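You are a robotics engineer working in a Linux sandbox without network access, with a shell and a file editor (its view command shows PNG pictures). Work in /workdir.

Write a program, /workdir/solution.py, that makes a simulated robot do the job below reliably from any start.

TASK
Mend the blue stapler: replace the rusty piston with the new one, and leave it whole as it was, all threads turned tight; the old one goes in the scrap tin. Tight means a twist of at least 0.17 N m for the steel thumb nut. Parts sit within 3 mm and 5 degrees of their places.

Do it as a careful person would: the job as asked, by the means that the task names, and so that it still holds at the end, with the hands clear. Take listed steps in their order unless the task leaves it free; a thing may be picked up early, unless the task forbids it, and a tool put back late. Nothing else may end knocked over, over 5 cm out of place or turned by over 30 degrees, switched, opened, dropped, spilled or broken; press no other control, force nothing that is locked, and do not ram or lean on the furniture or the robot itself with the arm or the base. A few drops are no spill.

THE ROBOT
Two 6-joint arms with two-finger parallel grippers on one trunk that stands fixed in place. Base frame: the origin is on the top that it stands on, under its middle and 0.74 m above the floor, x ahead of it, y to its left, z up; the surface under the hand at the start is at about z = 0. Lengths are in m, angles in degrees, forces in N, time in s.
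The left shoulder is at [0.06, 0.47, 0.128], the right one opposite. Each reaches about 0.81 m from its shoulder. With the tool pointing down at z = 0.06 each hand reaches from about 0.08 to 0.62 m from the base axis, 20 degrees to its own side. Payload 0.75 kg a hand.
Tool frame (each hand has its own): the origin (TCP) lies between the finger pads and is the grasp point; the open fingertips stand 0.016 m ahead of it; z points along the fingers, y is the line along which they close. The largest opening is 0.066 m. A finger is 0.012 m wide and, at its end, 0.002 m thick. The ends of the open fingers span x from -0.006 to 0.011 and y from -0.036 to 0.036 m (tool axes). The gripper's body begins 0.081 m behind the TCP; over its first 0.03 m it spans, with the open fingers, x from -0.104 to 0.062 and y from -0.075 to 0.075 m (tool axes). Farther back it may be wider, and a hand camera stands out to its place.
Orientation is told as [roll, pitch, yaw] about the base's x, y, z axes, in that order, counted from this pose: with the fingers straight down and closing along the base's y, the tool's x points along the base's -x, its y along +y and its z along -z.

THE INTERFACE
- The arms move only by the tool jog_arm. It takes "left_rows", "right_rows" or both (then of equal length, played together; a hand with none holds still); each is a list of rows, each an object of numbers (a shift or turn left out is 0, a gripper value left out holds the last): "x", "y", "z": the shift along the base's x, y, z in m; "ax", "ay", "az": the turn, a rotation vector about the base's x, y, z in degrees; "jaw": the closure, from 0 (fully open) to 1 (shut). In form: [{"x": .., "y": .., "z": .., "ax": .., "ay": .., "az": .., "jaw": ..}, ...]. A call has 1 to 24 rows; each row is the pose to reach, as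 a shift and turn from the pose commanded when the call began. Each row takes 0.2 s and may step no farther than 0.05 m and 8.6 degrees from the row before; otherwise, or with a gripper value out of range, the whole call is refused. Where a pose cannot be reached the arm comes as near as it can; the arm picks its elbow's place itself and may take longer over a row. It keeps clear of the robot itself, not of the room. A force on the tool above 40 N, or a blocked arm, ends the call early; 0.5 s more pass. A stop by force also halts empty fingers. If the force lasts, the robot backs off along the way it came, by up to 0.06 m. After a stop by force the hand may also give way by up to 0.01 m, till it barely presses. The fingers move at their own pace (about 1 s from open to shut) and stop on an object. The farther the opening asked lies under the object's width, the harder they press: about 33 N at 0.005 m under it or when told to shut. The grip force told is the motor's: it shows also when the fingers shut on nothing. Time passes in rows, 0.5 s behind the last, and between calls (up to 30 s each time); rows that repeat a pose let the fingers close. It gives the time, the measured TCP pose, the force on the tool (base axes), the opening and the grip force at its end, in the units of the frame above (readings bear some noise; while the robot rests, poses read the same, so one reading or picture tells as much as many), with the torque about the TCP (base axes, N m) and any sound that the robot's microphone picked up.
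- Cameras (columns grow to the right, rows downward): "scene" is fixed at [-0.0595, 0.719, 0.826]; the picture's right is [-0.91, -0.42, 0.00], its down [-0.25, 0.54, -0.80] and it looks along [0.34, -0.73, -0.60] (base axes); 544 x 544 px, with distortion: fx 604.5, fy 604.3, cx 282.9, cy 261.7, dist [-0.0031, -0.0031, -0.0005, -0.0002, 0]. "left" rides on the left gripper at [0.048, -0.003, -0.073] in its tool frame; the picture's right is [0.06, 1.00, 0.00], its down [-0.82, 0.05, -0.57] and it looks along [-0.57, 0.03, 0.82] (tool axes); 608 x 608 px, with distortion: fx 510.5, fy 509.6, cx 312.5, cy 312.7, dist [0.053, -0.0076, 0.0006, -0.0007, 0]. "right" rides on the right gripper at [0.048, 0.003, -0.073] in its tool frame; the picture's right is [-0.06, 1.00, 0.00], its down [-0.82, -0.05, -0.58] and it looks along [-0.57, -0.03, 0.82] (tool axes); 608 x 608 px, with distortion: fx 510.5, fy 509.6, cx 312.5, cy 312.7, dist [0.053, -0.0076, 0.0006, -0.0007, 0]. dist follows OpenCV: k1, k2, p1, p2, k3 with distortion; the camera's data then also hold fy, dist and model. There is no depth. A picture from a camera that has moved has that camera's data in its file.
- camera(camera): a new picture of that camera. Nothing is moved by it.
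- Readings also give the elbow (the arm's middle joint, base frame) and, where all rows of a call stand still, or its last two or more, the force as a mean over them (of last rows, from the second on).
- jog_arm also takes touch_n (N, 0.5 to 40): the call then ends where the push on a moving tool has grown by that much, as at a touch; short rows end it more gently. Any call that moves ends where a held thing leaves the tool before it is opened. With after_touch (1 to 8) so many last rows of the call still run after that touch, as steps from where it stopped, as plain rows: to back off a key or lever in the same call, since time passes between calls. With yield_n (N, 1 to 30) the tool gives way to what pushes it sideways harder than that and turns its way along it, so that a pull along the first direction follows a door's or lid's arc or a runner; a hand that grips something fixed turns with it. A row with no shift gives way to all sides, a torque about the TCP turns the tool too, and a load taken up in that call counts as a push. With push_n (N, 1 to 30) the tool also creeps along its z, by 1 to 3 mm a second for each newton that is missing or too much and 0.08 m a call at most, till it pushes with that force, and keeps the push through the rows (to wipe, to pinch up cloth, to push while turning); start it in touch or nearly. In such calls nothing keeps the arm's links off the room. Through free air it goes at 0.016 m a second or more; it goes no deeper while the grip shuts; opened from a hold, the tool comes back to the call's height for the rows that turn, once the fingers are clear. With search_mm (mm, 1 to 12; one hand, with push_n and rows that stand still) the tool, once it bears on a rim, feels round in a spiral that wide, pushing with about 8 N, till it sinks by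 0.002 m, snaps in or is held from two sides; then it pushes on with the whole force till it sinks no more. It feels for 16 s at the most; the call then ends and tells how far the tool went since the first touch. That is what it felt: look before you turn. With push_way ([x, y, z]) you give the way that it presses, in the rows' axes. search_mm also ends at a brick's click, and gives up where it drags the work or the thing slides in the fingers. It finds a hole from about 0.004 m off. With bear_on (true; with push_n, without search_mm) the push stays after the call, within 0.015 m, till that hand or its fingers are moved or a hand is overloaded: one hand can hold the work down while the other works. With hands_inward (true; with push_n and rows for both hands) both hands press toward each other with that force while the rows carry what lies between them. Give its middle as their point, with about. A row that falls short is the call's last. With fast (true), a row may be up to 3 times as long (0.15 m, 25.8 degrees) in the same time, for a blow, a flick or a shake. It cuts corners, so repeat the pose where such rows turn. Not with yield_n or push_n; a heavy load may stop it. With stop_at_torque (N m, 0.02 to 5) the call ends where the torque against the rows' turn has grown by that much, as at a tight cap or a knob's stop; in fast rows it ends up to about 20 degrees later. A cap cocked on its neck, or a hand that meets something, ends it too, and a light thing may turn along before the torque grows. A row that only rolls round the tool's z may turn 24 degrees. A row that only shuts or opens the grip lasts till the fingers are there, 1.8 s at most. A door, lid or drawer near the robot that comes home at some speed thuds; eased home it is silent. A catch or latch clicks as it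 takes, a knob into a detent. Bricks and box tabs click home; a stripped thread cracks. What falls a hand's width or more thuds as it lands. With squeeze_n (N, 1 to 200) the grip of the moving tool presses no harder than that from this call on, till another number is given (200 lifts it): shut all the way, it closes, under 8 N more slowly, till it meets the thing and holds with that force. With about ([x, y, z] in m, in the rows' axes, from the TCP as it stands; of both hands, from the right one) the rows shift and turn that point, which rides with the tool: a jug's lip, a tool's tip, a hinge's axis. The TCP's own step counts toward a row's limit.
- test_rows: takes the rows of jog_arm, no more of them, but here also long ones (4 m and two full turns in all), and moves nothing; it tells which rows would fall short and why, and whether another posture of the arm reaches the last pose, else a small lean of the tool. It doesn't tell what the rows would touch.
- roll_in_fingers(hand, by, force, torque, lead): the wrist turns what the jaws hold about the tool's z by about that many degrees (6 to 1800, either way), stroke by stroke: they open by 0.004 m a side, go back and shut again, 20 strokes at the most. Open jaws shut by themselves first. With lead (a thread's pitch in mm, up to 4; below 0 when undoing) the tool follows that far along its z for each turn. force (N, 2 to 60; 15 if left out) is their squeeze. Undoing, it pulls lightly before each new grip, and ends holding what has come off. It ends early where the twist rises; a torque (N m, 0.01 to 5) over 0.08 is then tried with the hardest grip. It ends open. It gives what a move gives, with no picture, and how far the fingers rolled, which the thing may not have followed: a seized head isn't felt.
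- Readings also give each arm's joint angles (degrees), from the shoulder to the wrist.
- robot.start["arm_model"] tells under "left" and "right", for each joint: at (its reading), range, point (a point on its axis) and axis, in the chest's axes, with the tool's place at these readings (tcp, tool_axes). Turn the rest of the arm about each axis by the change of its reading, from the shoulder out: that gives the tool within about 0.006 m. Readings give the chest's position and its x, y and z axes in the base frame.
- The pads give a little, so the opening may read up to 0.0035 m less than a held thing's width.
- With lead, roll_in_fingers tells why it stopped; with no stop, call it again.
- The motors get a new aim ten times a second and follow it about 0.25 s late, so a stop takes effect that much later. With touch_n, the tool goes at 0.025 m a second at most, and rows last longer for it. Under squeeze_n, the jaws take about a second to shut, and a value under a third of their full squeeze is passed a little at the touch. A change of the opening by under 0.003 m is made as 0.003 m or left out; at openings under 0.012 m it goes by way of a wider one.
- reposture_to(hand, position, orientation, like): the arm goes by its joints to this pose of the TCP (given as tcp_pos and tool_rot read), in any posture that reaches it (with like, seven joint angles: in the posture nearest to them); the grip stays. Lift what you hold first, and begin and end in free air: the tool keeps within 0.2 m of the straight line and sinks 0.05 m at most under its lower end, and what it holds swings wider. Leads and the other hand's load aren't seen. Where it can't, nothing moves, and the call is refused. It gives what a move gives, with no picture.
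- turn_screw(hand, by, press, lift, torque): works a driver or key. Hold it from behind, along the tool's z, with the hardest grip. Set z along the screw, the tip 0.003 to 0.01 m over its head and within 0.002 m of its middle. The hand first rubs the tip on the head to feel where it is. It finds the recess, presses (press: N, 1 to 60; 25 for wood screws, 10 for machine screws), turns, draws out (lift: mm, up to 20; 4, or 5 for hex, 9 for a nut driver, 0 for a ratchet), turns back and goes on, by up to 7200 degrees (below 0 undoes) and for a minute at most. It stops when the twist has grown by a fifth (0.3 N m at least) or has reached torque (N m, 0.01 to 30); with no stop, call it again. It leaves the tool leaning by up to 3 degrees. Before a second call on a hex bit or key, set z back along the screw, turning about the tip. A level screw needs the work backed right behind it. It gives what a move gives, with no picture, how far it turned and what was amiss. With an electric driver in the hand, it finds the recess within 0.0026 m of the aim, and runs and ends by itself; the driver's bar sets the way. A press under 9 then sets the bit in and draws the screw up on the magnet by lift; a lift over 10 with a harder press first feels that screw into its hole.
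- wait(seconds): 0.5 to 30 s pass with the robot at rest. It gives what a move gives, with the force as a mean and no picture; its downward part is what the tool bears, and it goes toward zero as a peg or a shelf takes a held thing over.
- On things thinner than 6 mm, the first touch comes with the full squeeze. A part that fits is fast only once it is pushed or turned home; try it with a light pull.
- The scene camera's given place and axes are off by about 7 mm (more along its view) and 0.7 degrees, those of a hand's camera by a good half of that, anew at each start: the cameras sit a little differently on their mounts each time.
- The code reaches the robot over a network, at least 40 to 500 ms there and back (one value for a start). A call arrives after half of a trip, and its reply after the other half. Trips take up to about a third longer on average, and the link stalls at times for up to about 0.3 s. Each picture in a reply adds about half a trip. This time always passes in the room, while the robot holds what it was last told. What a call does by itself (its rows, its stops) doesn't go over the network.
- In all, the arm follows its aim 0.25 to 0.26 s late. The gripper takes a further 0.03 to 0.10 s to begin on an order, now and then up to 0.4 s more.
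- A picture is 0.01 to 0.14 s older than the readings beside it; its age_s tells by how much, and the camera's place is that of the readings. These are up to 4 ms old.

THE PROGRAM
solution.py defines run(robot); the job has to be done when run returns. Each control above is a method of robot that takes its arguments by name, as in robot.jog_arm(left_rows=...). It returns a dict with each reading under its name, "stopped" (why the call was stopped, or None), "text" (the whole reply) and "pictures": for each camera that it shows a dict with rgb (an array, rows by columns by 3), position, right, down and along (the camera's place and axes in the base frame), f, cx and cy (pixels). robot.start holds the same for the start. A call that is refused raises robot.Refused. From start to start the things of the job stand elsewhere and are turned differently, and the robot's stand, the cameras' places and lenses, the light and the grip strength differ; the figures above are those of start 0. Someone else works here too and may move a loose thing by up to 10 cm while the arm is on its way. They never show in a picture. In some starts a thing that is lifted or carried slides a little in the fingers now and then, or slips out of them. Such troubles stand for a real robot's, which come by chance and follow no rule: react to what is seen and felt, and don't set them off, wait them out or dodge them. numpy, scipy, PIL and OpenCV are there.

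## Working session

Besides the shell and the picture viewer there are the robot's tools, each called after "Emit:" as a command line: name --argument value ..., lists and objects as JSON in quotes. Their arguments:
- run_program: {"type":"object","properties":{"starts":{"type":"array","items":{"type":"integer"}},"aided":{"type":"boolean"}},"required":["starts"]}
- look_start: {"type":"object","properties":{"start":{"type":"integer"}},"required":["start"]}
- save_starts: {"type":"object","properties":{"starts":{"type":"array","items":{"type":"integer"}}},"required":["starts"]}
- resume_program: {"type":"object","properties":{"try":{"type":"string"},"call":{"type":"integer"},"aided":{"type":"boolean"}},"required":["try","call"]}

Start 0 reads:
clock: 0.0
left_tcp_pos: [0.3008, 0.471, 0.3258]
left_tool_rot: [0.1, 0.4, -0.1]
left_force: [0.1, 0.7, 0.5]
left_ft_torque: [0.02, -0.01, 0.0]
left_width: 0.066
left_gripper_force: 0.1
left_joint angles: [-0.2, -19.2, 0.0, 90.8, -0.1, 108.9, -0.3]
left_elbow: [0.018, 0.4701, 0.4308]
right_tcp_pos: [0.2889, -0.3029, 0.3728]
right_tool_rot: [-0.3, 0.4, 0.0]
right_force: [0.0, 0.3, -1.0]
right_ft_torque: [0.02, -0.02, 0.03]
right_width: 0.066
right_gripper_force: 0.1
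right_joint angles: [36.1, -7.6, 0.0, 69.9, 0.1, 118.2, 36.0]
right_elbow: [0.076, -0.4589, 0.4331]
chest position: [0.0001, 0.0001, 0.128]
chest axes: [[1.0, -0.0002, 0.0], [0.0002, 1.0, 0.0], [0.0, 0.0, 1.0]]
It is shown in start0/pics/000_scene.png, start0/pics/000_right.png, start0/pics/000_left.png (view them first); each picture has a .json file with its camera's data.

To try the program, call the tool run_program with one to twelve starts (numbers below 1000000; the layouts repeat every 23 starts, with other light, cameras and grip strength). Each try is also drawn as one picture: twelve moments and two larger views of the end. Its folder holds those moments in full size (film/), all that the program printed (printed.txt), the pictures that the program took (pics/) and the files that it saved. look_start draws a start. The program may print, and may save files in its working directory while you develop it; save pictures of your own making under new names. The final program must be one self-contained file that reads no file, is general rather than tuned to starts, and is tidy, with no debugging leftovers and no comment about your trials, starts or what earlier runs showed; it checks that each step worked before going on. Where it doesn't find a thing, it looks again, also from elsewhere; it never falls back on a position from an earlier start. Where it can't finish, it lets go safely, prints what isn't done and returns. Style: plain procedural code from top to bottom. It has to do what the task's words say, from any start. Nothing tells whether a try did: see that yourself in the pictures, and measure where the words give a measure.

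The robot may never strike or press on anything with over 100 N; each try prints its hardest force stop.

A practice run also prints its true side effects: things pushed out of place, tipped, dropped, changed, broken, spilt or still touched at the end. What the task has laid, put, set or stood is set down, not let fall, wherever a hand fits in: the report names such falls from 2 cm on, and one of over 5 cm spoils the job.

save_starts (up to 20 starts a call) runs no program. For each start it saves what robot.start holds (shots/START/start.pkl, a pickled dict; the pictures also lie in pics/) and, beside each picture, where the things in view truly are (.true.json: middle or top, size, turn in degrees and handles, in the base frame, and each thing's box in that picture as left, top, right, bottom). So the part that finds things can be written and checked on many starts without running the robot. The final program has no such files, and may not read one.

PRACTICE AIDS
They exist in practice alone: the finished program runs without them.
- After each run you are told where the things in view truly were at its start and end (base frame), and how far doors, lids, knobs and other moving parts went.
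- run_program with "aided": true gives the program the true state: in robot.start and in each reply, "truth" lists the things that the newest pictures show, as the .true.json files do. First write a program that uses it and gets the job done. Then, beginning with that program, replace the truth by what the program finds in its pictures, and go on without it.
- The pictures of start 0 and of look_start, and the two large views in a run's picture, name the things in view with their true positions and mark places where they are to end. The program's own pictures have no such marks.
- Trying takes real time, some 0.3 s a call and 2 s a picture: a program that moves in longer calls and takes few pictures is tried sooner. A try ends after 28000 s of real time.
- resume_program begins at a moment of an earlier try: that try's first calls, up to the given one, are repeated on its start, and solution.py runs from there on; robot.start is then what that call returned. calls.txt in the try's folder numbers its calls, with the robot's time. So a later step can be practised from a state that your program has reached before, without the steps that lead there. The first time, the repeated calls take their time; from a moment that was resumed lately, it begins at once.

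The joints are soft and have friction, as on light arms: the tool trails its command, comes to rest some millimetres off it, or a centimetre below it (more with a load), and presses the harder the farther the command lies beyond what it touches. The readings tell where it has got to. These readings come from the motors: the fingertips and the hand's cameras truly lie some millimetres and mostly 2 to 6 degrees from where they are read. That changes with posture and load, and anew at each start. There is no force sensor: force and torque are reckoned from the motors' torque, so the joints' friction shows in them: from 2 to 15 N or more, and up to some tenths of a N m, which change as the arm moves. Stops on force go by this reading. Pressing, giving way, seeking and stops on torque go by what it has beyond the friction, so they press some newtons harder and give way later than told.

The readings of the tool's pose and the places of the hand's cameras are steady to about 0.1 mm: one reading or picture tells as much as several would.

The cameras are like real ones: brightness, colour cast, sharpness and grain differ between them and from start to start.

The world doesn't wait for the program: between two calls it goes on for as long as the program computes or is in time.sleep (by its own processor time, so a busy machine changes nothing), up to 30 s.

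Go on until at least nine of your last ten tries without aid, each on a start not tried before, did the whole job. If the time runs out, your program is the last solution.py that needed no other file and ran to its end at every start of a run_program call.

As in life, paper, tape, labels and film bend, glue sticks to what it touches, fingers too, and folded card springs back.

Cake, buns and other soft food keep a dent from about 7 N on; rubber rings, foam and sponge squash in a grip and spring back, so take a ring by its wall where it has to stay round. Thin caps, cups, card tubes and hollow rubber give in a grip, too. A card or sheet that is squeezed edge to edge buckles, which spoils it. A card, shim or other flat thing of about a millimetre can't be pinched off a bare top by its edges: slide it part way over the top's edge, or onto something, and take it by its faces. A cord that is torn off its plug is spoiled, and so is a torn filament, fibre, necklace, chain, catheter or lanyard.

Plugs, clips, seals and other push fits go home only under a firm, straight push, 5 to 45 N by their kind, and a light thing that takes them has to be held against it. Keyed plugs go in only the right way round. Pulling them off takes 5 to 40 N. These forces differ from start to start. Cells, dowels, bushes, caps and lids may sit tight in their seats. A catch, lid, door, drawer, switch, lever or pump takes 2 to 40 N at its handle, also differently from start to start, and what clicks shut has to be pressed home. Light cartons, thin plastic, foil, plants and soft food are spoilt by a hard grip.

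```bash
cd /workdir; ls -laR . | head -50; cat start0/pics/*.json; python3 -c "import sys, numpy, scipy, cv2; print(sys.version, numpy.__version__, scipy.__version__, cv2.__version__)"; nproc; free -g
```

```text
.:
total 16
drwxr-xr-x  4 agent agent 4096 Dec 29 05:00 .
drwxr-xr-x 22 root  root  4096 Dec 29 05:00 ..
drwxr-xr-x  2 agent agent 4096 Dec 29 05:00 pics
drwxr-xr-x  3 agent agent 4096 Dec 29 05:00 start0

./pics:
total 8
drwxr-xr-x 2 agent agent 4096 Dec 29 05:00 .
drwxr-xr-x 4 agent agent 4096 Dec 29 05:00 ..

./start0:
total 12
drwxr-xr-x 3 agent agent 4096 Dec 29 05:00 .
drwxr-xr-x 4 agent agent 4096 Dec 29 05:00 ..
drwxr-xr-x 2 agent agent 4096 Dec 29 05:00 pics

./start0/pics:
total 1268
drwxr-xr-x 2 agent agent   4096 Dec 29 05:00 .
drwxr-xr-x 3 agent agent   4096 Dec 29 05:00 ..
-rw-r--r-- 1 agent agent    276 Jan  1  1970 000_left.json
-rw-r--r-- 1 agent agent 478661 Jan  1  1970 000_left.png
-rw-r--r-- 1 agent agent    277 Jan  1  1970 000_right.json
-rw-r--r-- 1 agent agent 366117 Jan  1  1970 000_right.png
-rw-r--r-- 1 agent agent    278 Jan  1  1970 000_scene.json
-rw-r--r-- 1 agent agent 426569 Jan  1  1970 000_scene.png
{"position": [0.2546, 0.4686, 0.3998], "right": [-0.0562, 0.9984, 0.0019], "down": [0.8216, 0.0452, 0.5682], "along": [0.5672, 0.0335, -0.8229], "f": 510.5, "cx": 312.5, "cy": 312.7, "fy": 509.6, "dist": [0.053, -0.0076, 0.0006, -0.0007, 0], "model": "radial", "age_s": 0.047}{"position": [0.2421, -0.3002, 0.4473], "right": [0.0611, 0.9981, -0.0046], "down": [0.821, -0.0476, 0.569], "along": [0.5676, -0.0385, -0.8224], "f": 510.5, "cx": 312.5, "cy": 312.7, "fy": 509.6, "dist": [0.053, -0.0076, 0.0006, -0.0007, 0], "model": "radial", "age_s": 0.019}{"position": [-0.0595, 0.719, 0.826], "right": [-0.9068, -0.4216, 0.0], "down": [-0.2532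, 0.5446, -0.7996], "along": [0.3371, -0.7251, -0.6005], "f": 604.5, "cx": 282.9, "cy": 261.7, "fy": 604.3, "dist": [-0.0031, -0.0031, -0.0005, -0.0002, 0], "model": "radial", "age_s": 0.04}3.13.15 (main, Aug  5 2026, 12:25:43) [GCC 15.3.0] 2.3.5 1.16.1 4.12.0
2
               total        used        free      shared  buff/cache   available
Mem:               3           0           3           0           0           3
Swap:              0           0           0
```

View /workdir/start0/pics/000_scene.png

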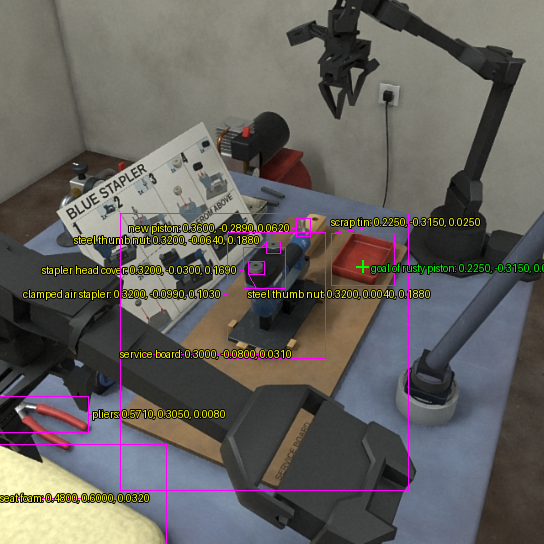

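View /workdir/start0/pics/000_right.png

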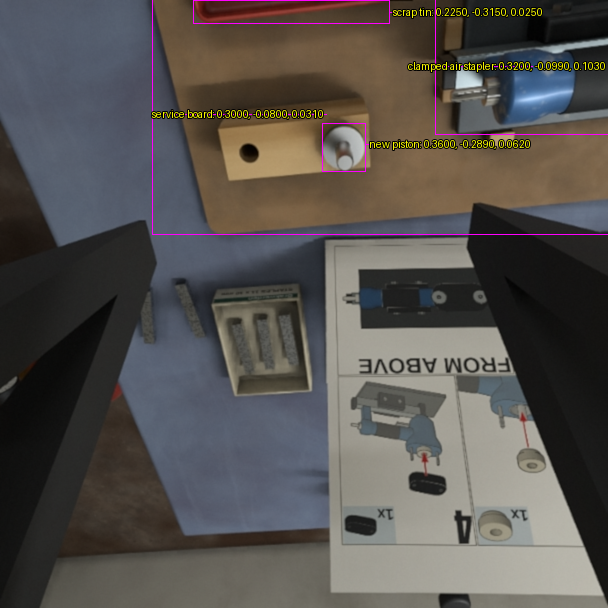

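View /workdir/start0/pics/000_left.png

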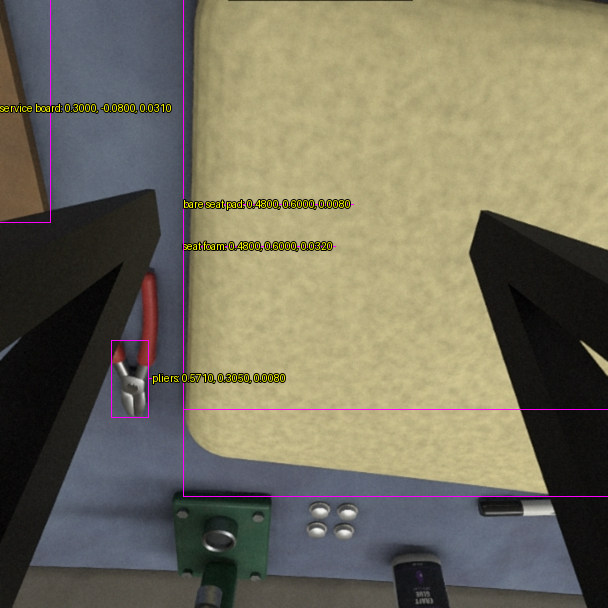

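Emit:
save_starts --starts '[0,1,2,3,4,5,6,7,8,9,10,11,12,13,14,15,16,17,18,19]'

```text
shots/0: start.pkl, pics/000_scene.true.json, pics/000_right.true.json, pics/000_left.true.json
shots/1: start.pkl, pics/000_scene.true.json, pics/000_right.true.json, pics/000_left.true.json
shots/2: start.pkl, pics/000_scene.true.json, pics/000_right.true.json, pics/000_left.true.json
shots/3: start.pkl, pics/000_scene.true.json, pics/000_right.true.json, pics/000_left.true.json
shots/4: start.pkl, pics/000_scene.true.json, pics/000_right.true.json, pics/000_left.true.json
shots/5: start.pkl, pics/000_scene.true.json, pics/000_right.true.json, pics/000_left.true.json
shots/6: start.pkl, pics/000_scene.true.json, pics/000_right.true.json, pics/000_left.true.json
shots/7: start.pkl, pics/000_scene.true.json, pics/000_right.true.json, pics/000_left.true.json
shots/8: start.pkl, pics/000_scene.true.json, pics/000_right.true.json, pics/000_left.true.json
shots/9: start.pkl, pics/000_scene.true.json, pics/000_right.true.json, pics/000_left.true.json
shots/10: start.pkl, pics/000_scene.true.json, pics/000_right.true.json, pics/000_left.true.json
shots/11: start.pkl, pics/000_scene.true.json, pics/000_right.true.json, pics/000_left.true.json
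shots/12: start.pkl, pics/000_scene.true.json, pics/000_right.true.json, pics/000_left.true.json
shots/13: start.pkl, pics/000_scene.true.json, pics/000_right.true.json, pics/000_left.true.json
shots/14: start.pkl, pics/000_scene.true.json, pics/000_right.true.json, pics/000_left.true.json
shots/15: start.pkl, pics/000_scene.true.json, pics/000_right.true.json, pics/000_left.true.json
shots/16: start.pkl, pics/000_scene.true.json, pics/000_right.true.json, pics/000_left.true.json
shots/17: start.pkl, pics/000_scene.true.json, pics/000_right.true.json, pics/000_left.true.json
shots/18: start.pkl, pics/000_scene.true.json, pics/000_right.true.json, pics/000_left.true.json
shots/19: start.pkl, pics/000_scene.true.json, pics/000_right.true.json, pics/000_left.true.json
```

Emit:
save_starts --starts '[20,21,22]'

```text
shots/20: start.pkl, pics/000_scene.true.json, pics/000_right.true.json, pics/000_left.true.json
shots/21: start.pkl, pics/000_scene.true.json, pics/000_right.true.json, pics/000_left.true.json
shots/22: start.pkl, pics/000_scene.true.json, pics/000_right.true.json, pics/000_left.true.json
```

```bash
cd /workdir; ls shots/0 shots/0/pics; cat shots/0/pics/000_scene.true.json; echo; python3 -c "
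import pickle
d=pickle.load(open('shots/0/start.pkl','rb'))
for k,v in d.items():
    if k=='pictures':
        for c,p in v.items(): print(c,{a:(b if a!='rgb' else b.shape) for a,b in p.items()})
    else: print(k,':',v)
"
```

```text
shots/0:
pics
start.pkl

shots/0/pics:
000_left.json
000_left.png
000_left.true.json
000_right.json
000_right.png
000_right.true.json
000_scene.json
000_scene.png
000_scene.true.json
{"time_s": 0.0, "things": [{"name": "new piston", "centre": [0.36, -0.289, 0.062], "size": [0.031, 0.031, 0.084], "yaw": -90.0, "tilt": 0, "foot_top_z": [0.02, 0.104], "box": [296, 218, 310, 236]}, {"name": "stapler head cover", "centre": [0.32, -0.03, 0.169], "size": [0.09, 0.052, 0.024], "yaw": -90.0, "tilt": 0, "foot_top_z": [0.157, 0.181], "box": [243, 247, 285, 288]}, {"name": "steel thumb nut", "centre": [0.32, 0.004, 0.188], "size": [0.025, 0.025, 0.014], "yaw": -90.0, "tilt": 0, "foot_top_z": [0.181, 0.195], "box": [248, 261, 264, 274]}, {"name": "steel thumb nut", "centre": [0.32, -0.064, 0.188], "size": [0.025, 0.025, 0.014], "yaw": -90.0, "tilt": 0, "foot_top_z": [0.181, 0.195], "box": [266, 241, 280, 253]}, {"name": "scrap tin", "top": [0.225, -0.315, 0.016], "size": [0.128, 0.088], "yaw": -90.0}, {"name": "scrap tin", "centre": [0.225, -0.315, 0.025], "size": [0.14, 0.1, 0.025], "yaw": -90.0, "tilt": 0, "foot_top_z": [0.012, 0.037], "box": [331, 233, 394, 285]}, {"name": "seat foam", "centre": [0.48, 0.6, 0.032], "corners": [[0.705, 0.793, 0.02], [0.284, 0.823, 0.02], [0.255, 0.406, 0.02], [0.676, 0.377, 0.02]], "top_z": 0.057, "box": [-3, 444, 166, 547]}, {"name": "clamped air stapler", "centre": [0.32, -0.099, 0.103], "size": [0.248, 0.11, 0.181], "yaw": -90.0, "tilt": 0, "foot_top_z": [0.012, 0.193], "box": [227, 232, 325, 358]}, {"name": "bare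 seat pad", "centre": [0.48, 0.6, 0.008], "size": [0.45, 0.455, 0.015], "yaw": -94.0, "tilt": 0, "foot_top_z": [0.0, 0.015]}, {"name": "service board", "centre": [0.3, -0.08, 0.031], "size": [0.68, 0.3, 0.062], "yaw": -90.0, "tilt": 0, "foot_top_z": [0.0, 0.062], "box": [120, 213, 408, 490]}, {"name": "pliers", "centre": [0.571, 0.305, 0.008], "size": [0.173, 0.04, 0.016], "yaw": -2.0, "tilt": 1, "foot_top_z": [-0.002, 0.017], "handles": [[0.531, 0.314, 0.007]], "box": [-2, 396, 88, 432]}]}
stopped : None
text : clock: 0.0
left_tcp_pos: [0.3008, 0.471, 0.3258]
left_tool_rot: [0.1, 0.4, -0.1]
left_force: [0.1, 0.7, 0.5]
left_ft_torque: [0.02, -0.01, 0.0]
left_width: 0.066
left_gripper_force: 0.1
left_joint angles: [-0.2, -19.2, 0.0, 90.8, -0.1, 108.9, -0.3]
left_elbow: [0.018, 0.4701, 0.4308]
right_tcp_pos: [0.2889, -0.3029, 0.3728]
right_tool_rot: [-0.3, 0.4, 0.0]
right_force: [0.0, 0.3, -1.0]
right_ft_torque: [0.02, -0.02, 0.03]
right_width: 0.066
right_gripper_force: 0.1
right_joint angles: [36.1, -7.6, 0.0, 69.9, 0.1, 118.2, 36.0]
right_elbow: [0.076, -0.4589, 0.4331]
chest position: [0.0001, 0.0001, 0.128]
chest axes: [[1.0, -0.0002, 0.0], [0.0002, 1.0, 0.0], [0.0, 0.0, 1.0]]
clock : 0.0
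left_tcp_pos : [0.3008, 0.471, 0.3258]
left_tool_rot : [0.1, 0.4, -0.1]
left_force : [0.1, 0.7, 0.5]
left_ft_torque : [0.02, -0.01, 0.0]
left_width : 0.066
left_gripper_force : 0.1
left_joint angles : [-0.2, -19.2, 0.0, 90.8, -0.1, 108.9, -0.3]
left_elbow : [0.018, 0.4701, 0.4308]
right_tcp_pos : [0.2889, -0.3029, 0.3728]
right_tool_rot : [-0.3, 0.4, 0.0]
right_force : [0.0, 0.3, -1.0]
right_ft_torque : [0.02, -0.02, 0.03]
right_width : 0.066
right_gripper_force : 0.1
right_joint angles : [36.1, -7.6, 0.0, 69.9, 0.1, 118.2, 36.0]
right_elbow : [0.076, -0.4589, 0.4331]
chest position : [0.0001, 0.0001, 0.128]
chest axes : [[1.0, -0.0002, 0.0], [0.0002, 1.0, 0.0], [0.0, 0.0, 1.0]]
scene {'position': array([-0.0595,  0.719 ,  0.826 ]), 'right': array([-0.9068, -0.4216,  0.    ]), 'down': array([-0.2532,  0.5446, -0.7996]), 'along': array([ 0.3371, -0.7251, -0.6005]), 'f': 604.5, 'cx': 282.9, 'cy': 261.7, 'fy': 604.3, 'dist': array([-0.0031, -0.0031, -0.0005, -0.0002,  0.    ]), 'model': 'radial', 'age_s': 0.04, 'rgb': (544, 544, 3)}
right {'position': array([ 0.2421, -0.3002,  0.4473]), 'right': array([ 0.0611,  0.9981, -0.0046]), 'down': array([ 0.821 , -0.0476,  0.569 ]), 'along': array([ 0.5676, -0.0385, -0.8224]), 'f': 510.5, 'cx': 312.5, 'cy': 312.7, 'fy': 509.6, 'dist': array([ 0.053 , -0.0076,  0.0006, -0.0007,  0.    ]), 'model': 'radial', 'age_s': 0.019, 'rgb': (608, 608, 3)}
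left {'position': array([0.2546, 0.4686, 0.3998]), 'right': array([-0.0562,  0.9984,  0.0019]), 'down': array([0.8216, 0.0452, 0.5682]), 'along': array([ 0.5672,  0.0335, -0.8229]), 'f': 510.5, 'cx': 312.5, 'cy': 312.7, 'fy': 509.6, 'dist': array([ 0.053 , -0.0076,  0.0006, -0.0007,  0.    ]), 'model': 'radial', 'age_s': 0.047, 'rgb': (608, 608, 3)}
arm_model : {'left': {'at': [-0.15, -19.18, 0.01, 90.78, -0.07, 108.88, -0.31], 'range': [[-175.0, 175.0], [-104.0, 70.0], [0.0, 0.0], [2.0, 178.0], [-175.0, 175.0], [-105.0, 126.0], [-175.0, 175.0]], 'point': [[0.06, 0.47, -0.048], [0.06, 0.47, 0.0], [0.06, 0.47, 0.0], [0.0177, 0.4699, 0.3029], [0.2074, 0.4704, 0.3661], [0.3023, 0.4706, 0.3977], [0.3014, 0.4708, 0.2929]], 'axis': [[0.0, 0.0, -1.0], [-0.0026, 1.0, 0.0], [0.0, 0.0, 0.0], [-0.0026, 1.0, 0.0], [-0.9488, -0.0025, -0.3157], [-0.003, 1.0, 0.0012], [0.0082, -0.0012, 1.0]], 'slides': [False, False, False, False, False, False, False], 'tcp': [0.3007, 0.4709, 0.1979], 'tool_axes': [[-1.0, 0.0016, 0.0074], [0.0017, 1.0, 0.0012], [-0.0074, 0.0012, -1.0]]}, 'right': {'at': [36.08, -7.59, 0.0, 69.93, 0.06, 118.15, 36.02], 'range': [[-175.0, 175.0], [-104.0, 70.0], [0.0, 0.0], [2.0, 178.0], [-175.0, 175.0], [-105.0, 126.0], [-175.0, 175.0]], 'point': [[0.06, -0.47, -0.048], [0.06, -0.47, 0.0], [0.06, -0.47, 0.0], [0.0757, -0.4586, 0.3053], [0.2189, -0.3542, 0.3981], [0.2905, -0.3021, 0.4445], [0.2897, -0.3025, 0.3398]], 'axis': [[0.0, 0.0, 1.0], [-0.5889, 0.8082, 0.0], [0.0, 0.0, 0.0], [-0.5889, 0.8082, 0.0], [0.7159, 0.5216, 0.4642], [-0.5892, 0.808, 0.0009], [-0.0075, -0.0044, -1.0]], 'slides': [False, False, False, False, False, False, False], 'tcp': [0.289, -0.303, 0.2448], 'tool_axes': [[-1.0, -0.0007, 0.0067], [-0.0007, 1.0, -0.0044], [-0.0067, -0.0044, -1.0]]}}
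```

```bash
cd /workdir; mkdir -p tmp; cat > tools_mont.py <<'E'
import sys, cv2, numpy as np
def mont(files, out, cols=4, size=None, labels=None):
    ims=[]
    for i,f in enumerate(files):
        im=cv2.imread(f) if isinstance(f,str) else f.copy()
        if size: im=cv2.resize(im,(size,size),interpolation=cv2.INTER_AREA if size<im.shape[0] else cv2.INTER_CUBIC)
        lab=labels[i] if labels else (f[-28:] if isinstance(f,str) else str(i))
        cv2.putText(im,lab,(4,14),0,0.45,(0,255,255),1)
        ims.append(im)
    h=max(i.shape[0] for i in ims); w=max(i.shape[1] for i in ims)
    rows=(len(ims)+cols-1)//cols
    M=np.zeros((rows*h,cols*w,3),np.uint8)
    for i,im in enumerate(ims):
        M[i//cols*h:i//cols*h+im.shape[0], i%cols*w:i%cols*w+im.shape[1]]=im
    cv2.imwrite(out,M)
if __name__=='__main__':
    mont(sys.argv[4:],sys.argv[1],int(sys.argv[2]),int(sys.argv[3]) or None)
E
python3 tools_mont.py tmp/m1.png 4 0 $(for i in 0 1 2 3 4 5 6 7 8 9 10 11; do echo shots/$i/pics/000_scene.png; done)
python3 tools_mont.py tmp/m2.png 4 0 $(for i in 12 13 14 15 16 17 18 19 20 21 22; do echo shots/$i/pics/000_scene.png; done)
```

```text
(no output)
```

View /workdir/tmp/m1.png

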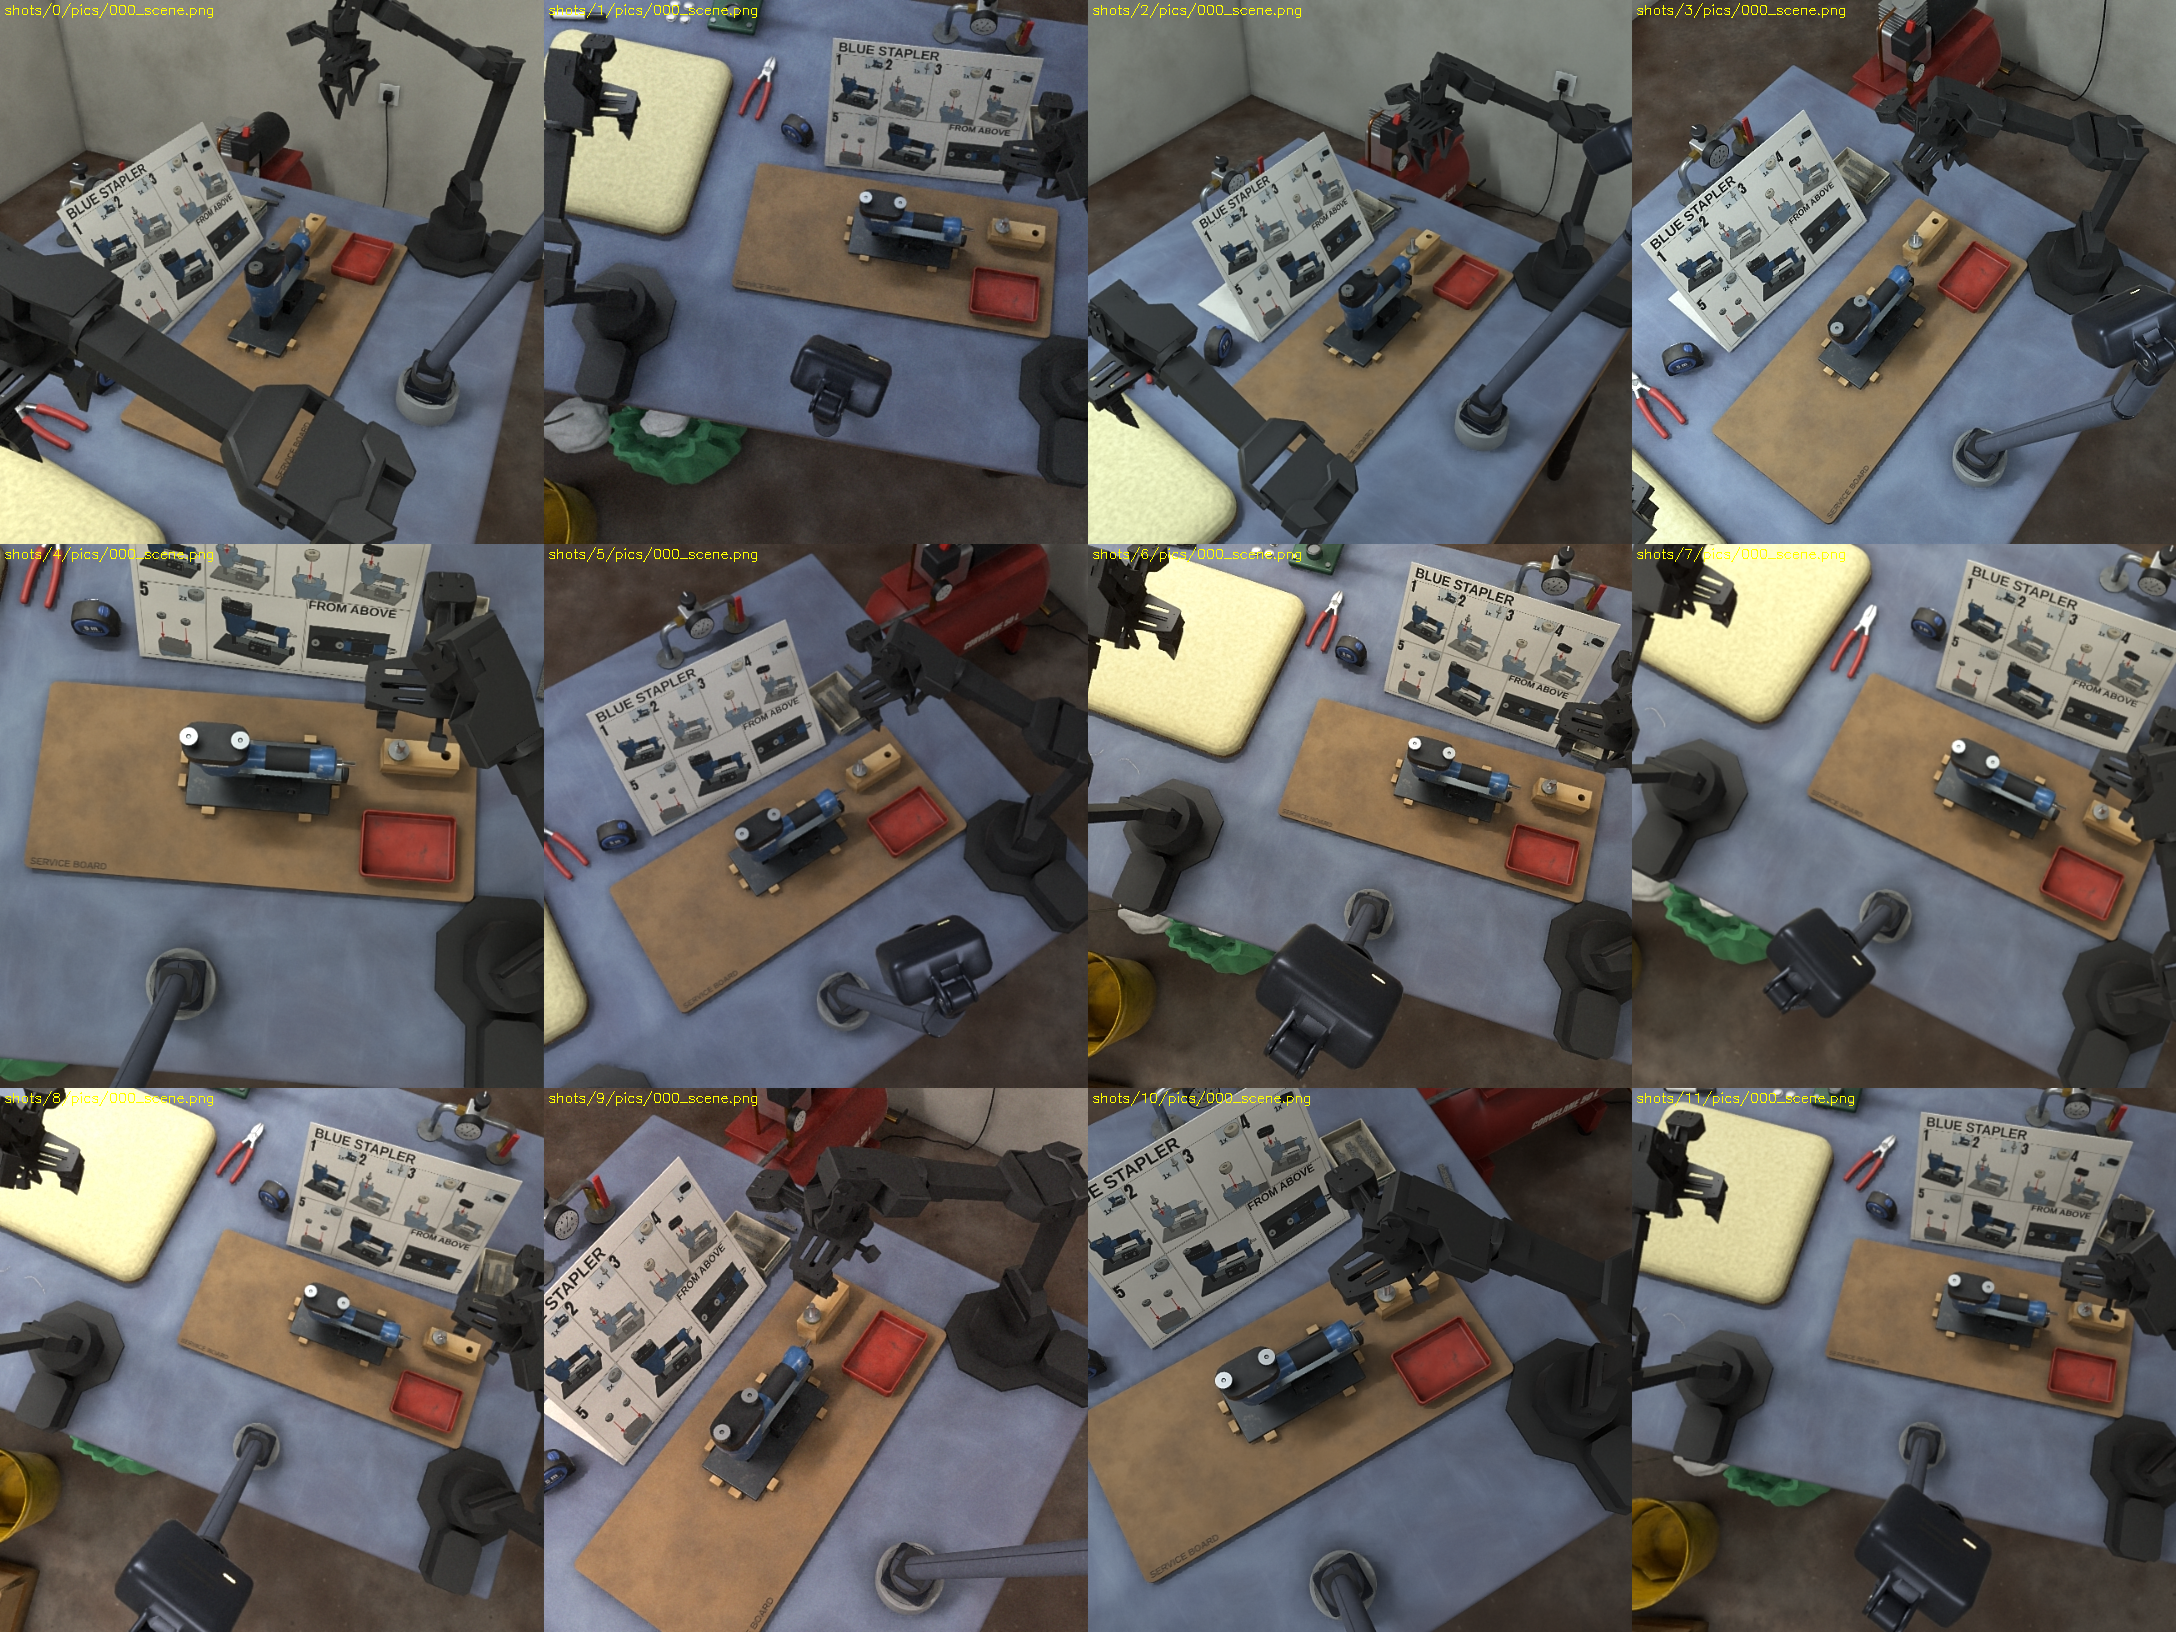

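```bash
cd /workdir; python3 -c "
import json,pickle
for s in range(23):
    t=json.load(open(f'shots/{s}/pics/000_scene.true.json'))['things']
    d=pickle.load(open(f'shots/{s}/start.pkl','rb'))
    print(s, 'R',d['right_tcp_pos'],'L',d['left_tcp_pos'], 'cam', d['pictures']['scene']['position'], d['chest position'])
    for x in t:
        if 'centre' in x and x['name'] in ('new piston','stapler head cover','steel thumb nut','scrap tin','clamped air stapler','service board'): print('    ',x['name'],x['centre'],x['size'],x['yaw'])
    print('    ',[x['name'] for x in t if x['name'] not in ('new piston','stapler head cover','steel thumb nut','scrap tin','clamped air stapler','service board')])
"
```

```text
0 R [0.2889, -0.3029, 0.3728] L [0.3008, 0.471, 0.3258] cam [-0.0595  0.719   0.826 ] [0.0001, 0.0001, 0.128]
     new piston [0.36, -0.289, 0.062] [0.031, 0.031, 0.084] -90.0
     stapler head cover [0.32, -0.03, 0.169] [0.09, 0.052, 0.024] -90.0
     steel thumb nut [0.32, 0.004, 0.188] [0.025, 0.025, 0.014] -90.0
     steel thumb nut [0.32, -0.064, 0.188] [0.025, 0.025, 0.014] -90.0
     scrap tin [0.225, -0.315, 0.025] [0.14, 0.1, 0.025] -90.0
     clamped air stapler [0.32, -0.099, 0.103] [0.248, 0.11, 0.181] -90.0
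     service board [0.3, -0.08, 0.031] [0.68, 0.3, 0.062] -90.0
     ['seat foam', 'bare seat pad', 'pliers']
1 R [0.3152, -0.2761, 0.3505] L [0.3002, 0.4704, 0.3465] cam [-0.2517 -0.0173  1.4391] [0.0001, -0.0001, 0.128]
     new piston [0.36, -0.289, 0.062] [0.031, 0.031, 0.084] -90.0
     stapler head cover [0.32, -0.03, 0.169] [0.09, 0.052, 0.024] -90.0
     steel thumb nut [0.32, 0.004, 0.188] [0.025, 0.025, 0.014] -90.0
     steel thumb nut [0.32, -0.064, 0.188] [0.025, 0.025, 0.014] -90.0
     clamped air stapler [0.32, -0.099, 0.103] [0.248, 0.11, 0.181] -90.0
     scrap tin [0.225, -0.315, 0.025] [0.14, 0.1, 0.025] -90.0
     service board [0.3, -0.08, 0.031] [0.68, 0.3, 0.062] -90.0
     ['seat foam', 'bare seat pad', 'stapler leaflet']
2 R [0.315, -0.2761, 0.3505] L [0.301, 0.4701, 0.3469] cam [-0.3078  0.7725  1.1594] [0.0001, -0.0001, 0.128]
     new piston [0.36, -0.289, 0.062] [0.031, 0.031, 0.084] -90.0
     stapler head cover [0.32, -0.03, 0.169] [0.09, 0.052, 0.024] -90.0
     steel thumb nut [0.32, 0.004, 0.188] [0.025, 0.025, 0.014] -90.0
     steel thumb nut [0.32, -0.064, 0.188] [0.025, 0.025, 0.014] -90.0
     clamped air stapler [0.32, -0.099, 0.103] [0.248, 0.11, 0.181] -90.0
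     scrap tin [0.225, -0.315, 0.025] [0.14, 0.1, 0.025] -90.0
     service board [0.3, -0.08, 0.031] [0.68, 0.3, 0.062] -90.0
     ['seat foam', 'bare seat pad', 'stapler leaflet', 'staple strip']
3 R [0.3102, -0.2815, 0.351] L [0.3007, 0.4703, 0.3263] cam [-0.1385  0.3849  1.4251] [0.0001, -0.0, 0.128]
     new piston [0.36, -0.289, 0.062] [0.031, 0.031, 0.084] -90.0
     stapler head cover [0.32, -0.03, 0.169] [0.09, 0.052, 0.024] -90.0
     steel thumb nut [0.32, 0.004, 0.188] [0.025, 0.025, 0.014] -90.0
     steel thumb nut [0.32, -0.064, 0.188] [0.025, 0.025, 0.014] -90.0
     clamped air stapler [0.32, -0.099, 0.103] [0.248, 0.11, 0.181] -90.0
     scrap tin [0.225, -0.315, 0.025] [0.14, 0.1, 0.025] -90.0
     service board [0.3, -0.08, 0.031] [0.68, 0.3, 0.062] -90.0
     ['seat foam', 'bare seat pad', 'stapler leaflet', 'staple strip']
4 R [0.3116, -0.2795, 0.3511] L [0.3007, 0.4703, 0.3471] cam [ 0.0364 -0.1425  1.1433] [0.0001, -0.0001, 0.128]
     new piston [0.36, -0.289, 0.062] [0.031, 0.031, 0.084] -90.0
     stapler head cover [0.32, -0.03, 0.169] [0.09, 0.052, 0.024] -90.0
     steel thumb nut [0.32, 0.004, 0.188] [0.025, 0.025, 0.014] -90.0
     steel thumb nut [0.32, -0.064, 0.188] [0.025, 0.025, 0.014] -90.0
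     clamped air stapler [0.32, -0.099, 0.103] [0.248, 0.11, 0.181] -90.0
     scrap tin [0.225, -0.315, 0.025] [0.14, 0.1, 0.025] -90.0
     service board [0.3, -0.08, 0.031] [0.68, 0.3, 0.062] -90.0
     ['seat foam', 'bare seat pad', 'stapler leaflet', 'staple strip', 'staple box', 'staple strip', 'staple strip']
5 R [0.295, -0.2965, 0.3507] L [0.3004, 0.4699, 0.3474] cam [-0.2221  0.1825  1.4438] [-0.0, -0.0, 0.128]
     new piston [0.36, -0.289, 0.062] [0.031, 0.031, 0.084] -90.0
     stapler head cover [0.32, -0.03, 0.169] [0.09, 0.052, 0.024] -90.0
     steel thumb nut [0.32, 0.004, 0.188] [0.025, 0.025, 0.014] -90.0
     steel thumb nut [0.32, -0.064, 0.188] [0.025, 0.025, 0.014] -90.0
     scrap tin [0.225, -0.315, 0.025] [0.14, 0.1, 0.025] -90.0
     clamped air stapler [0.32, -0.099, 0.103] [0.248, 0.11, 0.181] -90.0
     service board [0.3, -0.08, 0.031] [0.68, 0.3, 0.062] -90.0
     ['seat foam', 'bare seat pad', 'staple strip', 'staple strip', 'staple box', 'staple strip', 'stapler leaflet']
6 R [0.3138, -0.2776, 0.3505] L [0.3007, 0.47, 0.3455] cam [-0.0838 -0.0423  1.123 ] [-0.0002, 0.0001, 0.128]
     new piston [0.36, -0.289, 0.062] [0.031, 0.031, 0.084] -90.0
     stapler head cover [0.32, -0.03, 0.169] [0.09, 0.052, 0.024] -90.0
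     steel thumb nut [0.32, 0.004, 0.188] [0.025, 0.025, 0.014] -90.0
     steel thumb nut [0.32, -0.064, 0.188] [0.025, 0.025, 0.014] -90.0
     clamped air stapler [0.32, -0.099, 0.103] [0.248, 0.11, 0.181] -90.0
     scrap tin [0.225, -0.315, 0.025] [0.14, 0.1, 0.025] -90.0
     service board [0.3, -0.08, 0.031] [0.68, 0.3, 0.062] -90.0
     ['seat foam', 'bare seat pad', 'staple strip', 'stapler leaflet', 'staple strip', 'staple box', 'staple strip', 'staple strip']
7 R [0.3038, -0.2874, 0.3505] L [0.3007, 0.4701, 0.3467] cam [-0.0972 -0.1213  1.4769] [0.0001, -0.0001, 0.128]
     new piston [0.36, -0.289, 0.062] [0.031, 0.031, 0.084] -90.0
     stapler head cover [0.32, -0.03, 0.169] [0.09, 0.052, 0.024] -90.0
     steel thumb nut [0.32, 0.004, 0.188] [0.025, 0.025, 0.014] -90.0
     steel thumb nut [0.32, -0.064, 0.188] [0.025, 0.025, 0.014] -90.0
     scrap tin [0.225, -0.315, 0.025] [0.14, 0.1, 0.025] -90.0
     clamped air stapler [0.32, -0.099, 0.103] [0.248, 0.11, 0.181] -90.0
     service board [0.3, -0.08, 0.031] [0.68, 0.3, 0.062] -90.0
     ['seat foam', 'loose thread', 'bare seat pad', 'pliers', 'staple strip', 'stapler leaflet', 'staple strip', 'staple box']
8 R [0.2988, -0.2932, 0.3507] L [0.3011, 0.4702, 0.3469] cam [ 0.0187 -0.0494  1.1563] [-0.0001, 0.0, 0.1278]
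     new piston [0.36, -0.289, 0.062] [0.031, 0.031, 0.084] -90.0
     stapler head cover [0.32, -0.03, 0.169] [0.09, 0.052, 0.024] -90.0
     steel thumb nut [0.32, 0.004, 0.188] [0.025, 0.025, 0.014] -90.0
     steel thumb nut [0.32, -0.064, 0.188] [0.025, 0.025, 0.014] -90.0
     scrap tin [0.225, -0.315, 0.025] [0.14, 0.1, 0.025] -90.0
     clamped air stapler [0.32, -0.099, 0.103] [0.248, 0.11, 0.181] -90.0
     service board [0.3, -0.08, 0.031] [0.68, 0.3, 0.062] -90.0
     ['seat foam', 'bare seat pad', 'stapler leaflet', 'staple strip', 'staple strip', 'staple box', 'staple strip']
9 R [0.2739, -0.2242, 0.3503] L [0.3007, 0.4699, 0.3467] cam [-0.0092  0.2483  1.1321] [-0.0, 0.0002, 0.1281]
     new piston [0.36, -0.289, 0.062] [0.031, 0.031, 0.084] -90.0
     stapler head cover [0.32, -0.03, 0.169] [0.09, 0.052, 0.024] -90.0
     steel thumb nut [0.32, 0.004, 0.188] [0.025, 0.025, 0.014] -90.0
     steel thumb nut [0.32, -0.064, 0.188] [0.025, 0.025, 0.014] -90.0
     clamped air stapler [0.32, -0.099, 0.103] [0.248, 0.11, 0.181] -90.0
     scrap tin [0.225, -0.315, 0.025] [0.14, 0.1, 0.025] -90.0
     service board [0.3, -0.08, 0.031] [0.68, 0.3, 0.062] -90.0
     ['seat foam', 'bare seat pad', 'stapler leaflet']
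10 R [0.2662, -0.2337, 0.3506] L [0.3006, 0.4703, 0.3477] cam [-1.0000e-04 -3.9200e-02  1.1446e+00] [-0.0001, 0.0002, 0.128]
     new piston [0.36, -0.289, 0.062] [0.031, 0.031, 0.084] -90.0
     stapler head cover [0.32, -0.03, 0.169] [0.09, 0.052, 0.024] -90.0
     steel thumb nut [0.32, 0.004, 0.188] [0.025, 0.025, 0.014] -90.0
     steel thumb nut [0.32, -0.064, 0.188] [0.025, 0.025, 0.014] -90.0
     clamped air stapler [0.32, -0.099, 0.103] [0.248, 0.11, 0.181] -90.0
     scrap tin [0.225, -0.315, 0.025] [0.14, 0.1, 0.025] -90.0
     service board [0.3, -0.08, 0.031] [0.68, 0.3, 0.062] -90.0
     ['seat foam', 'bare seat pad']
11 R [0.2696, -0.2292, 0.3508] L [0.3007, 0.4699, 0.3258] cam [-0.058  -0.0031  1.1383] [0.0002, 0.0, 0.1278]
     new piston [0.36, -0.289, 0.062] [0.031, 0.031, 0.084] -90.0
     stapler head cover [0.32, -0.03, 0.169] [0.09, 0.052, 0.024] -90.0
     steel thumb nut [0.32, 0.004, 0.188] [0.025, 0.025, 0.014] -90.0
     steel thumb nut [0.32, -0.064, 0.188] [0.025, 0.025, 0.014] -90.0
     clamped air stapler [0.32, -0.099, 0.103] [0.248, 0.11, 0.181] -90.0
     scrap tin [0.225, -0.315, 0.025] [0.14, 0.1, 0.025] -90.0
     service board [0.3, -0.08, 0.031] [0.68, 0.3, 0.062] -90.0
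     ['seat foam', 'bare seat pad', 'stapler leaflet']
12 R [0.2803, -0.2179, 0.3754] L [0.3009, 0.4699, 0.3257] cam [-0.0656  0.2544  1.1104] [0.0001, -0.0, 0.1277]
     new piston [0.36, -0.289, 0.062] [0.031, 0.031, 0.084] -90.0
     stapler head cover [0.32, -0.03, 0.169] [0.09, 0.052, 0.024] -90.0
     steel thumb nut [0.32, 0.004, 0.188] [0.025, 0.025, 0.014] -90.0
     steel thumb nut [0.32, -0.064, 0.188] [0.025, 0.025, 0.014] -90.0
     clamped air stapler [0.32, -0.099, 0.103] [0.248, 0.11, 0.181] -90.0
     scrap tin [0.225, -0.315, 0.025] [0.14, 0.1, 0.025] -90.0
     service board [0.3, -0.08, 0.031] [0.68, 0.3, 0.062] -90.0
     ['seat foam', 'bare seat pad', 'stapler leaflet']
13 R [0.3015, -0.2907, 0.3502] L [0.3007, 0.4703, 0.347] cam [0.0677 0.2766 1.1299] [0.0001, -0.0, 0.128]
     new piston [0.41, -0.289, 0.062] [0.031, 0.031, 0.084] -90.0
     stapler head cover [0.37, -0.03, 0.169] [0.09, 0.052, 0.024] -90.0
     steel thumb nut [0.37, 0.004, 0.188] [0.025, 0.025, 0.014] -90.0
     steel thumb nut [0.37, -0.064, 0.188] [0.025, 0.025, 0.014] -90.0
     scrap tin [0.275, -0.315, 0.025] [0.14, 0.1, 0.025] -90.0
     clamped air stapler [0.37, -0.099, 0.103] [0.248, 0.11, 0.181] -90.0
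     service board [0.35, -0.08, 0.031] [0.68, 0.3, 0.062] -90.0
     ['seat foam', 'bare seat pad']
14 R [0.2867, -0.3051, 0.3511] L [0.3003, 0.4697, 0.3255] cam [-0.0697 -0.0209  1.122 ] [-0.0, -0.0, 0.1278]
     new piston [0.36, -0.289, 0.062] [0.031, 0.031, 0.084] -90.0
     stapler head cover [0.32, -0.03, 0.169] [0.09, 0.052, 0.024] -90.0
     steel thumb nut [0.32, 0.004, 0.188] [0.025, 0.025, 0.014] -90.0
     steel thumb nut [0.32, -0.064, 0.188] [0.025, 0.025, 0.014] -90.0
     scrap tin [0.225, -0.315, 0.025] [0.14, 0.1, 0.025] -90.0
     clamped air stapler [0.32, -0.099, 0.103] [0.248, 0.11, 0.181] -90.0
     service board [0.3, -0.08, 0.031] [0.68, 0.3, 0.062] -90.0
     ['seat foam', 'bare seat pad']
15 R [0.2702, -0.2294, 0.3506] L [0.3, 0.4697, 0.3479] cam [ 0.0141 -0.0446  1.1519] [-0.0001, 0.0, 0.1279]
     new piston [0.36, -0.289, 0.062] [0.031, 0.031, 0.084] -90.0
     stapler head cover [0.32, -0.03, 0.169] [0.09, 0.052, 0.024] -90.0
     steel thumb nut [0.32, 0.004, 0.188] [0.025, 0.025, 0.014] -90.0
     steel thumb nut [0.32, -0.064, 0.188] [0.025, 0.025, 0.014] -90.0
     clamped air stapler [0.32, -0.099, 0.103] [0.248, 0.11, 0.181] -90.0
     scrap tin [0.225, -0.315, 0.025] [0.14, 0.1, 0.025] -90.0
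     service board [0.3, -0.08, 0.031] [0.68, 0.3, 0.062] -90.0
     ['seat foam', 'bare seat pad', 'stapler leaflet']
16 R [0.2745, -0.2239, 0.3506] L [0.3006, 0.4696, 0.326] cam [-0.3201  0.8282  1.1139] [-0.0001, -0.0, 0.128]
     new piston [0.36, -0.289, 0.062] [0.031, 0.031, 0.084] -90.0
     stapler head cover [0.32, -0.03, 0.169] [0.09, 0.052, 0.024] -90.0
     steel thumb nut [0.32, 0.004, 0.188] [0.025, 0.025, 0.014] -90.0
     steel thumb nut [0.32, -0.064, 0.188] [0.025, 0.025, 0.014] -90.0
     clamped air stapler [0.32, -0.099, 0.103] [0.248, 0.11, 0.181] -90.0
     scrap tin [0.225, -0.315, 0.025] [0.14, 0.1, 0.025] -90.0
     service board [0.3, -0.08, 0.031] [0.68, 0.3, 0.062] -90.0
     ['seat foam', 'bare seat pad', 'stapler leaflet']
17 R [0.2674, -0.2328, 0.3503] L [0.3006, 0.4702, 0.326] cam [-0.137   0.3406  1.4278] [0.0001, -0.0001, 0.1281]
     new piston [0.41, -0.289, 0.062] [0.031, 0.031, 0.084] -90.0
     stapler head cover [0.37, -0.03, 0.169] [0.09, 0.052, 0.024] -90.0
     steel thumb nut [0.37, 0.004, 0.188] [0.025, 0.025, 0.014] -90.0
     steel thumb nut [0.37, -0.064, 0.188] [0.025, 0.025, 0.014] -90.0
     clamped air stapler [0.37, -0.099, 0.103] [0.248, 0.11, 0.181] -90.0
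     scrap tin [0.275, -0.315, 0.025] [0.14, 0.1, 0.025] -90.0
     service board [0.35, -0.08, 0.031] [0.68, 0.3, 0.062] -90.0
     ['seat foam', 'bare seat pad']
18 R [0.2799, -0.3113, 0.351] L [0.3006, 0.4705, 0.348] cam [-0.1532  0.0328  1.4715] [0.0, 0.0003, 0.1279]
     new piston [0.36, -0.289, 0.062] [0.031, 0.031, 0.084] -90.0
     stapler head cover [0.32, -0.03, 0.169] [0.09, 0.052, 0.024] -90.0
     steel thumb nut [0.32, 0.004, 0.188] [0.025, 0.025, 0.014] -90.0
     steel thumb nut [0.32, -0.064, 0.188] [0.025, 0.025, 0.014] -90.0
     scrap tin [0.225, -0.315, 0.025] [0.14, 0.1, 0.025] -90.0
     clamped air stapler [0.32, -0.099, 0.103] [0.248, 0.11, 0.181] -90.0
     service board [0.3, -0.08, 0.031] [0.68, 0.3, 0.062] -90.0
     ['seat foam', 'bare seat pad', 'staple strip', 'staple strip', 'staple box', 'staple strip']
19 R [0.2846, -0.3072, 0.3511] L [0.3006, 0.4703, 0.3259] cam [-0.3515  0.9577  0.9193] [-0.0001, -0.0, 0.1281]
     new piston [0.36, -0.289, 0.062] [0.031, 0.031, 0.084] -90.0
     stapler head cover [0.32, -0.03, 0.169] [0.09, 0.052, 0.024] -90.0
     steel thumb nut [0.32, 0.004, 0.188] [0.025, 0.025, 0.014] -90.0
     steel thumb nut [0.32, -0.064, 0.188] [0.025, 0.025, 0.014] -90.0
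     scrap tin [0.225, -0.315, 0.025] [0.14, 0.1, 0.025] -90.0
     clamped air stapler [0.32, -0.099, 0.103] [0.248, 0.11, 0.181] -90.0
     service board [0.3, -0.08, 0.031] [0.68, 0.3, 0.062] -90.0
     ['seat foam', 'bare seat pad', 'staple strip', 'staple box', 'staple strip', 'staple strip']
20 R [0.2781, -0.3132, 0.3516] L [0.3005, 0.4699, 0.3261] cam [-0.1589 -0.0257  1.4752] [-0.0001, 0.0001, 0.128]
     new piston [0.36, -0.289, 0.062] [0.031, 0.031, 0.084] -90.0
     stapler head cover [0.32, -0.03, 0.169] [0.09, 0.052, 0.024] -90.0
     steel thumb nut [0.32, 0.004, 0.188] [0.025, 0.025, 0.014] -90.0
     steel thumb nut [0.32, -0.064, 0.188] [0.025, 0.025, 0.014] -90.0
     scrap tin [0.225, -0.315, 0.025] [0.14, 0.1, 0.025] -90.0
     clamped air stapler [0.32, -0.099, 0.103] [0.248, 0.11, 0.181] -90.0
     service board [0.3, -0.08, 0.031] [0.68, 0.3, 0.062] -90.0
     ['seat foam', 'bare seat pad', 'staple strip', 'stapler leaflet']
21 R [0.3034, -0.3294, 0.3511] L [0.3008, 0.4695, 0.348] cam [ 0.0569 -0.0763  1.1578] [0.0001, -0.0001, 0.128]
     new piston [0.36, -0.289, 0.062] [0.031, 0.031, 0.084] -90.0
     stapler head cover [0.32, -0.03, 0.169] [0.09, 0.052, 0.024] -90.0
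     steel thumb nut [0.32, 0.004, 0.188] [0.025, 0.025, 0.014] -90.0
     steel thumb nut [0.32, -0.064, 0.188] [0.025, 0.025, 0.014] -90.0
     scrap tin [0.225, -0.315, 0.025] [0.14, 0.1, 0.025] -90.0
     clamped air stapler [0.32, -0.099, 0.103] [0.248, 0.11, 0.181] -90.0
     service board [0.3, -0.08, 0.031] [0.68, 0.3, 0.062] -90.0
     ['seat foam', 'bare seat pad', 'staple strip', 'staple box', 'staple strip', 'staple strip']
22 R [0.3023, -0.2898, 0.3508] L [0.3008, 0.4696, 0.346] cam [-0.3226  0.7932  1.1464] [-0.0, -0.0001, 0.128]
     new piston [0.36, -0.289, 0.062] [0.031, 0.031, 0.084] -90.0
     stapler head cover [0.32, -0.03, 0.169] [0.09, 0.052, 0.024] -90.0
     steel thumb nut [0.32, 0.004, 0.188] [0.025, 0.025, 0.014] -90.0
     steel thumb nut [0.32, -0.064, 0.188] [0.025, 0.025, 0.014] -90.0
     scrap tin [0.225, -0.315, 0.025] [0.14, 0.1, 0.025] -90.0
     clamped air stapler [0.32, -0.099, 0.103] [0.248, 0.11, 0.181] -90.0
     service board [0.3, -0.08, 0.031] [0.68, 0.3, 0.062] -90.0
     ['seat foam', 'bare seat pad', 'stapler leaflet', 'staple strip', 'staple strip', 'staple box', 'staple strip', 'staple strip']
```

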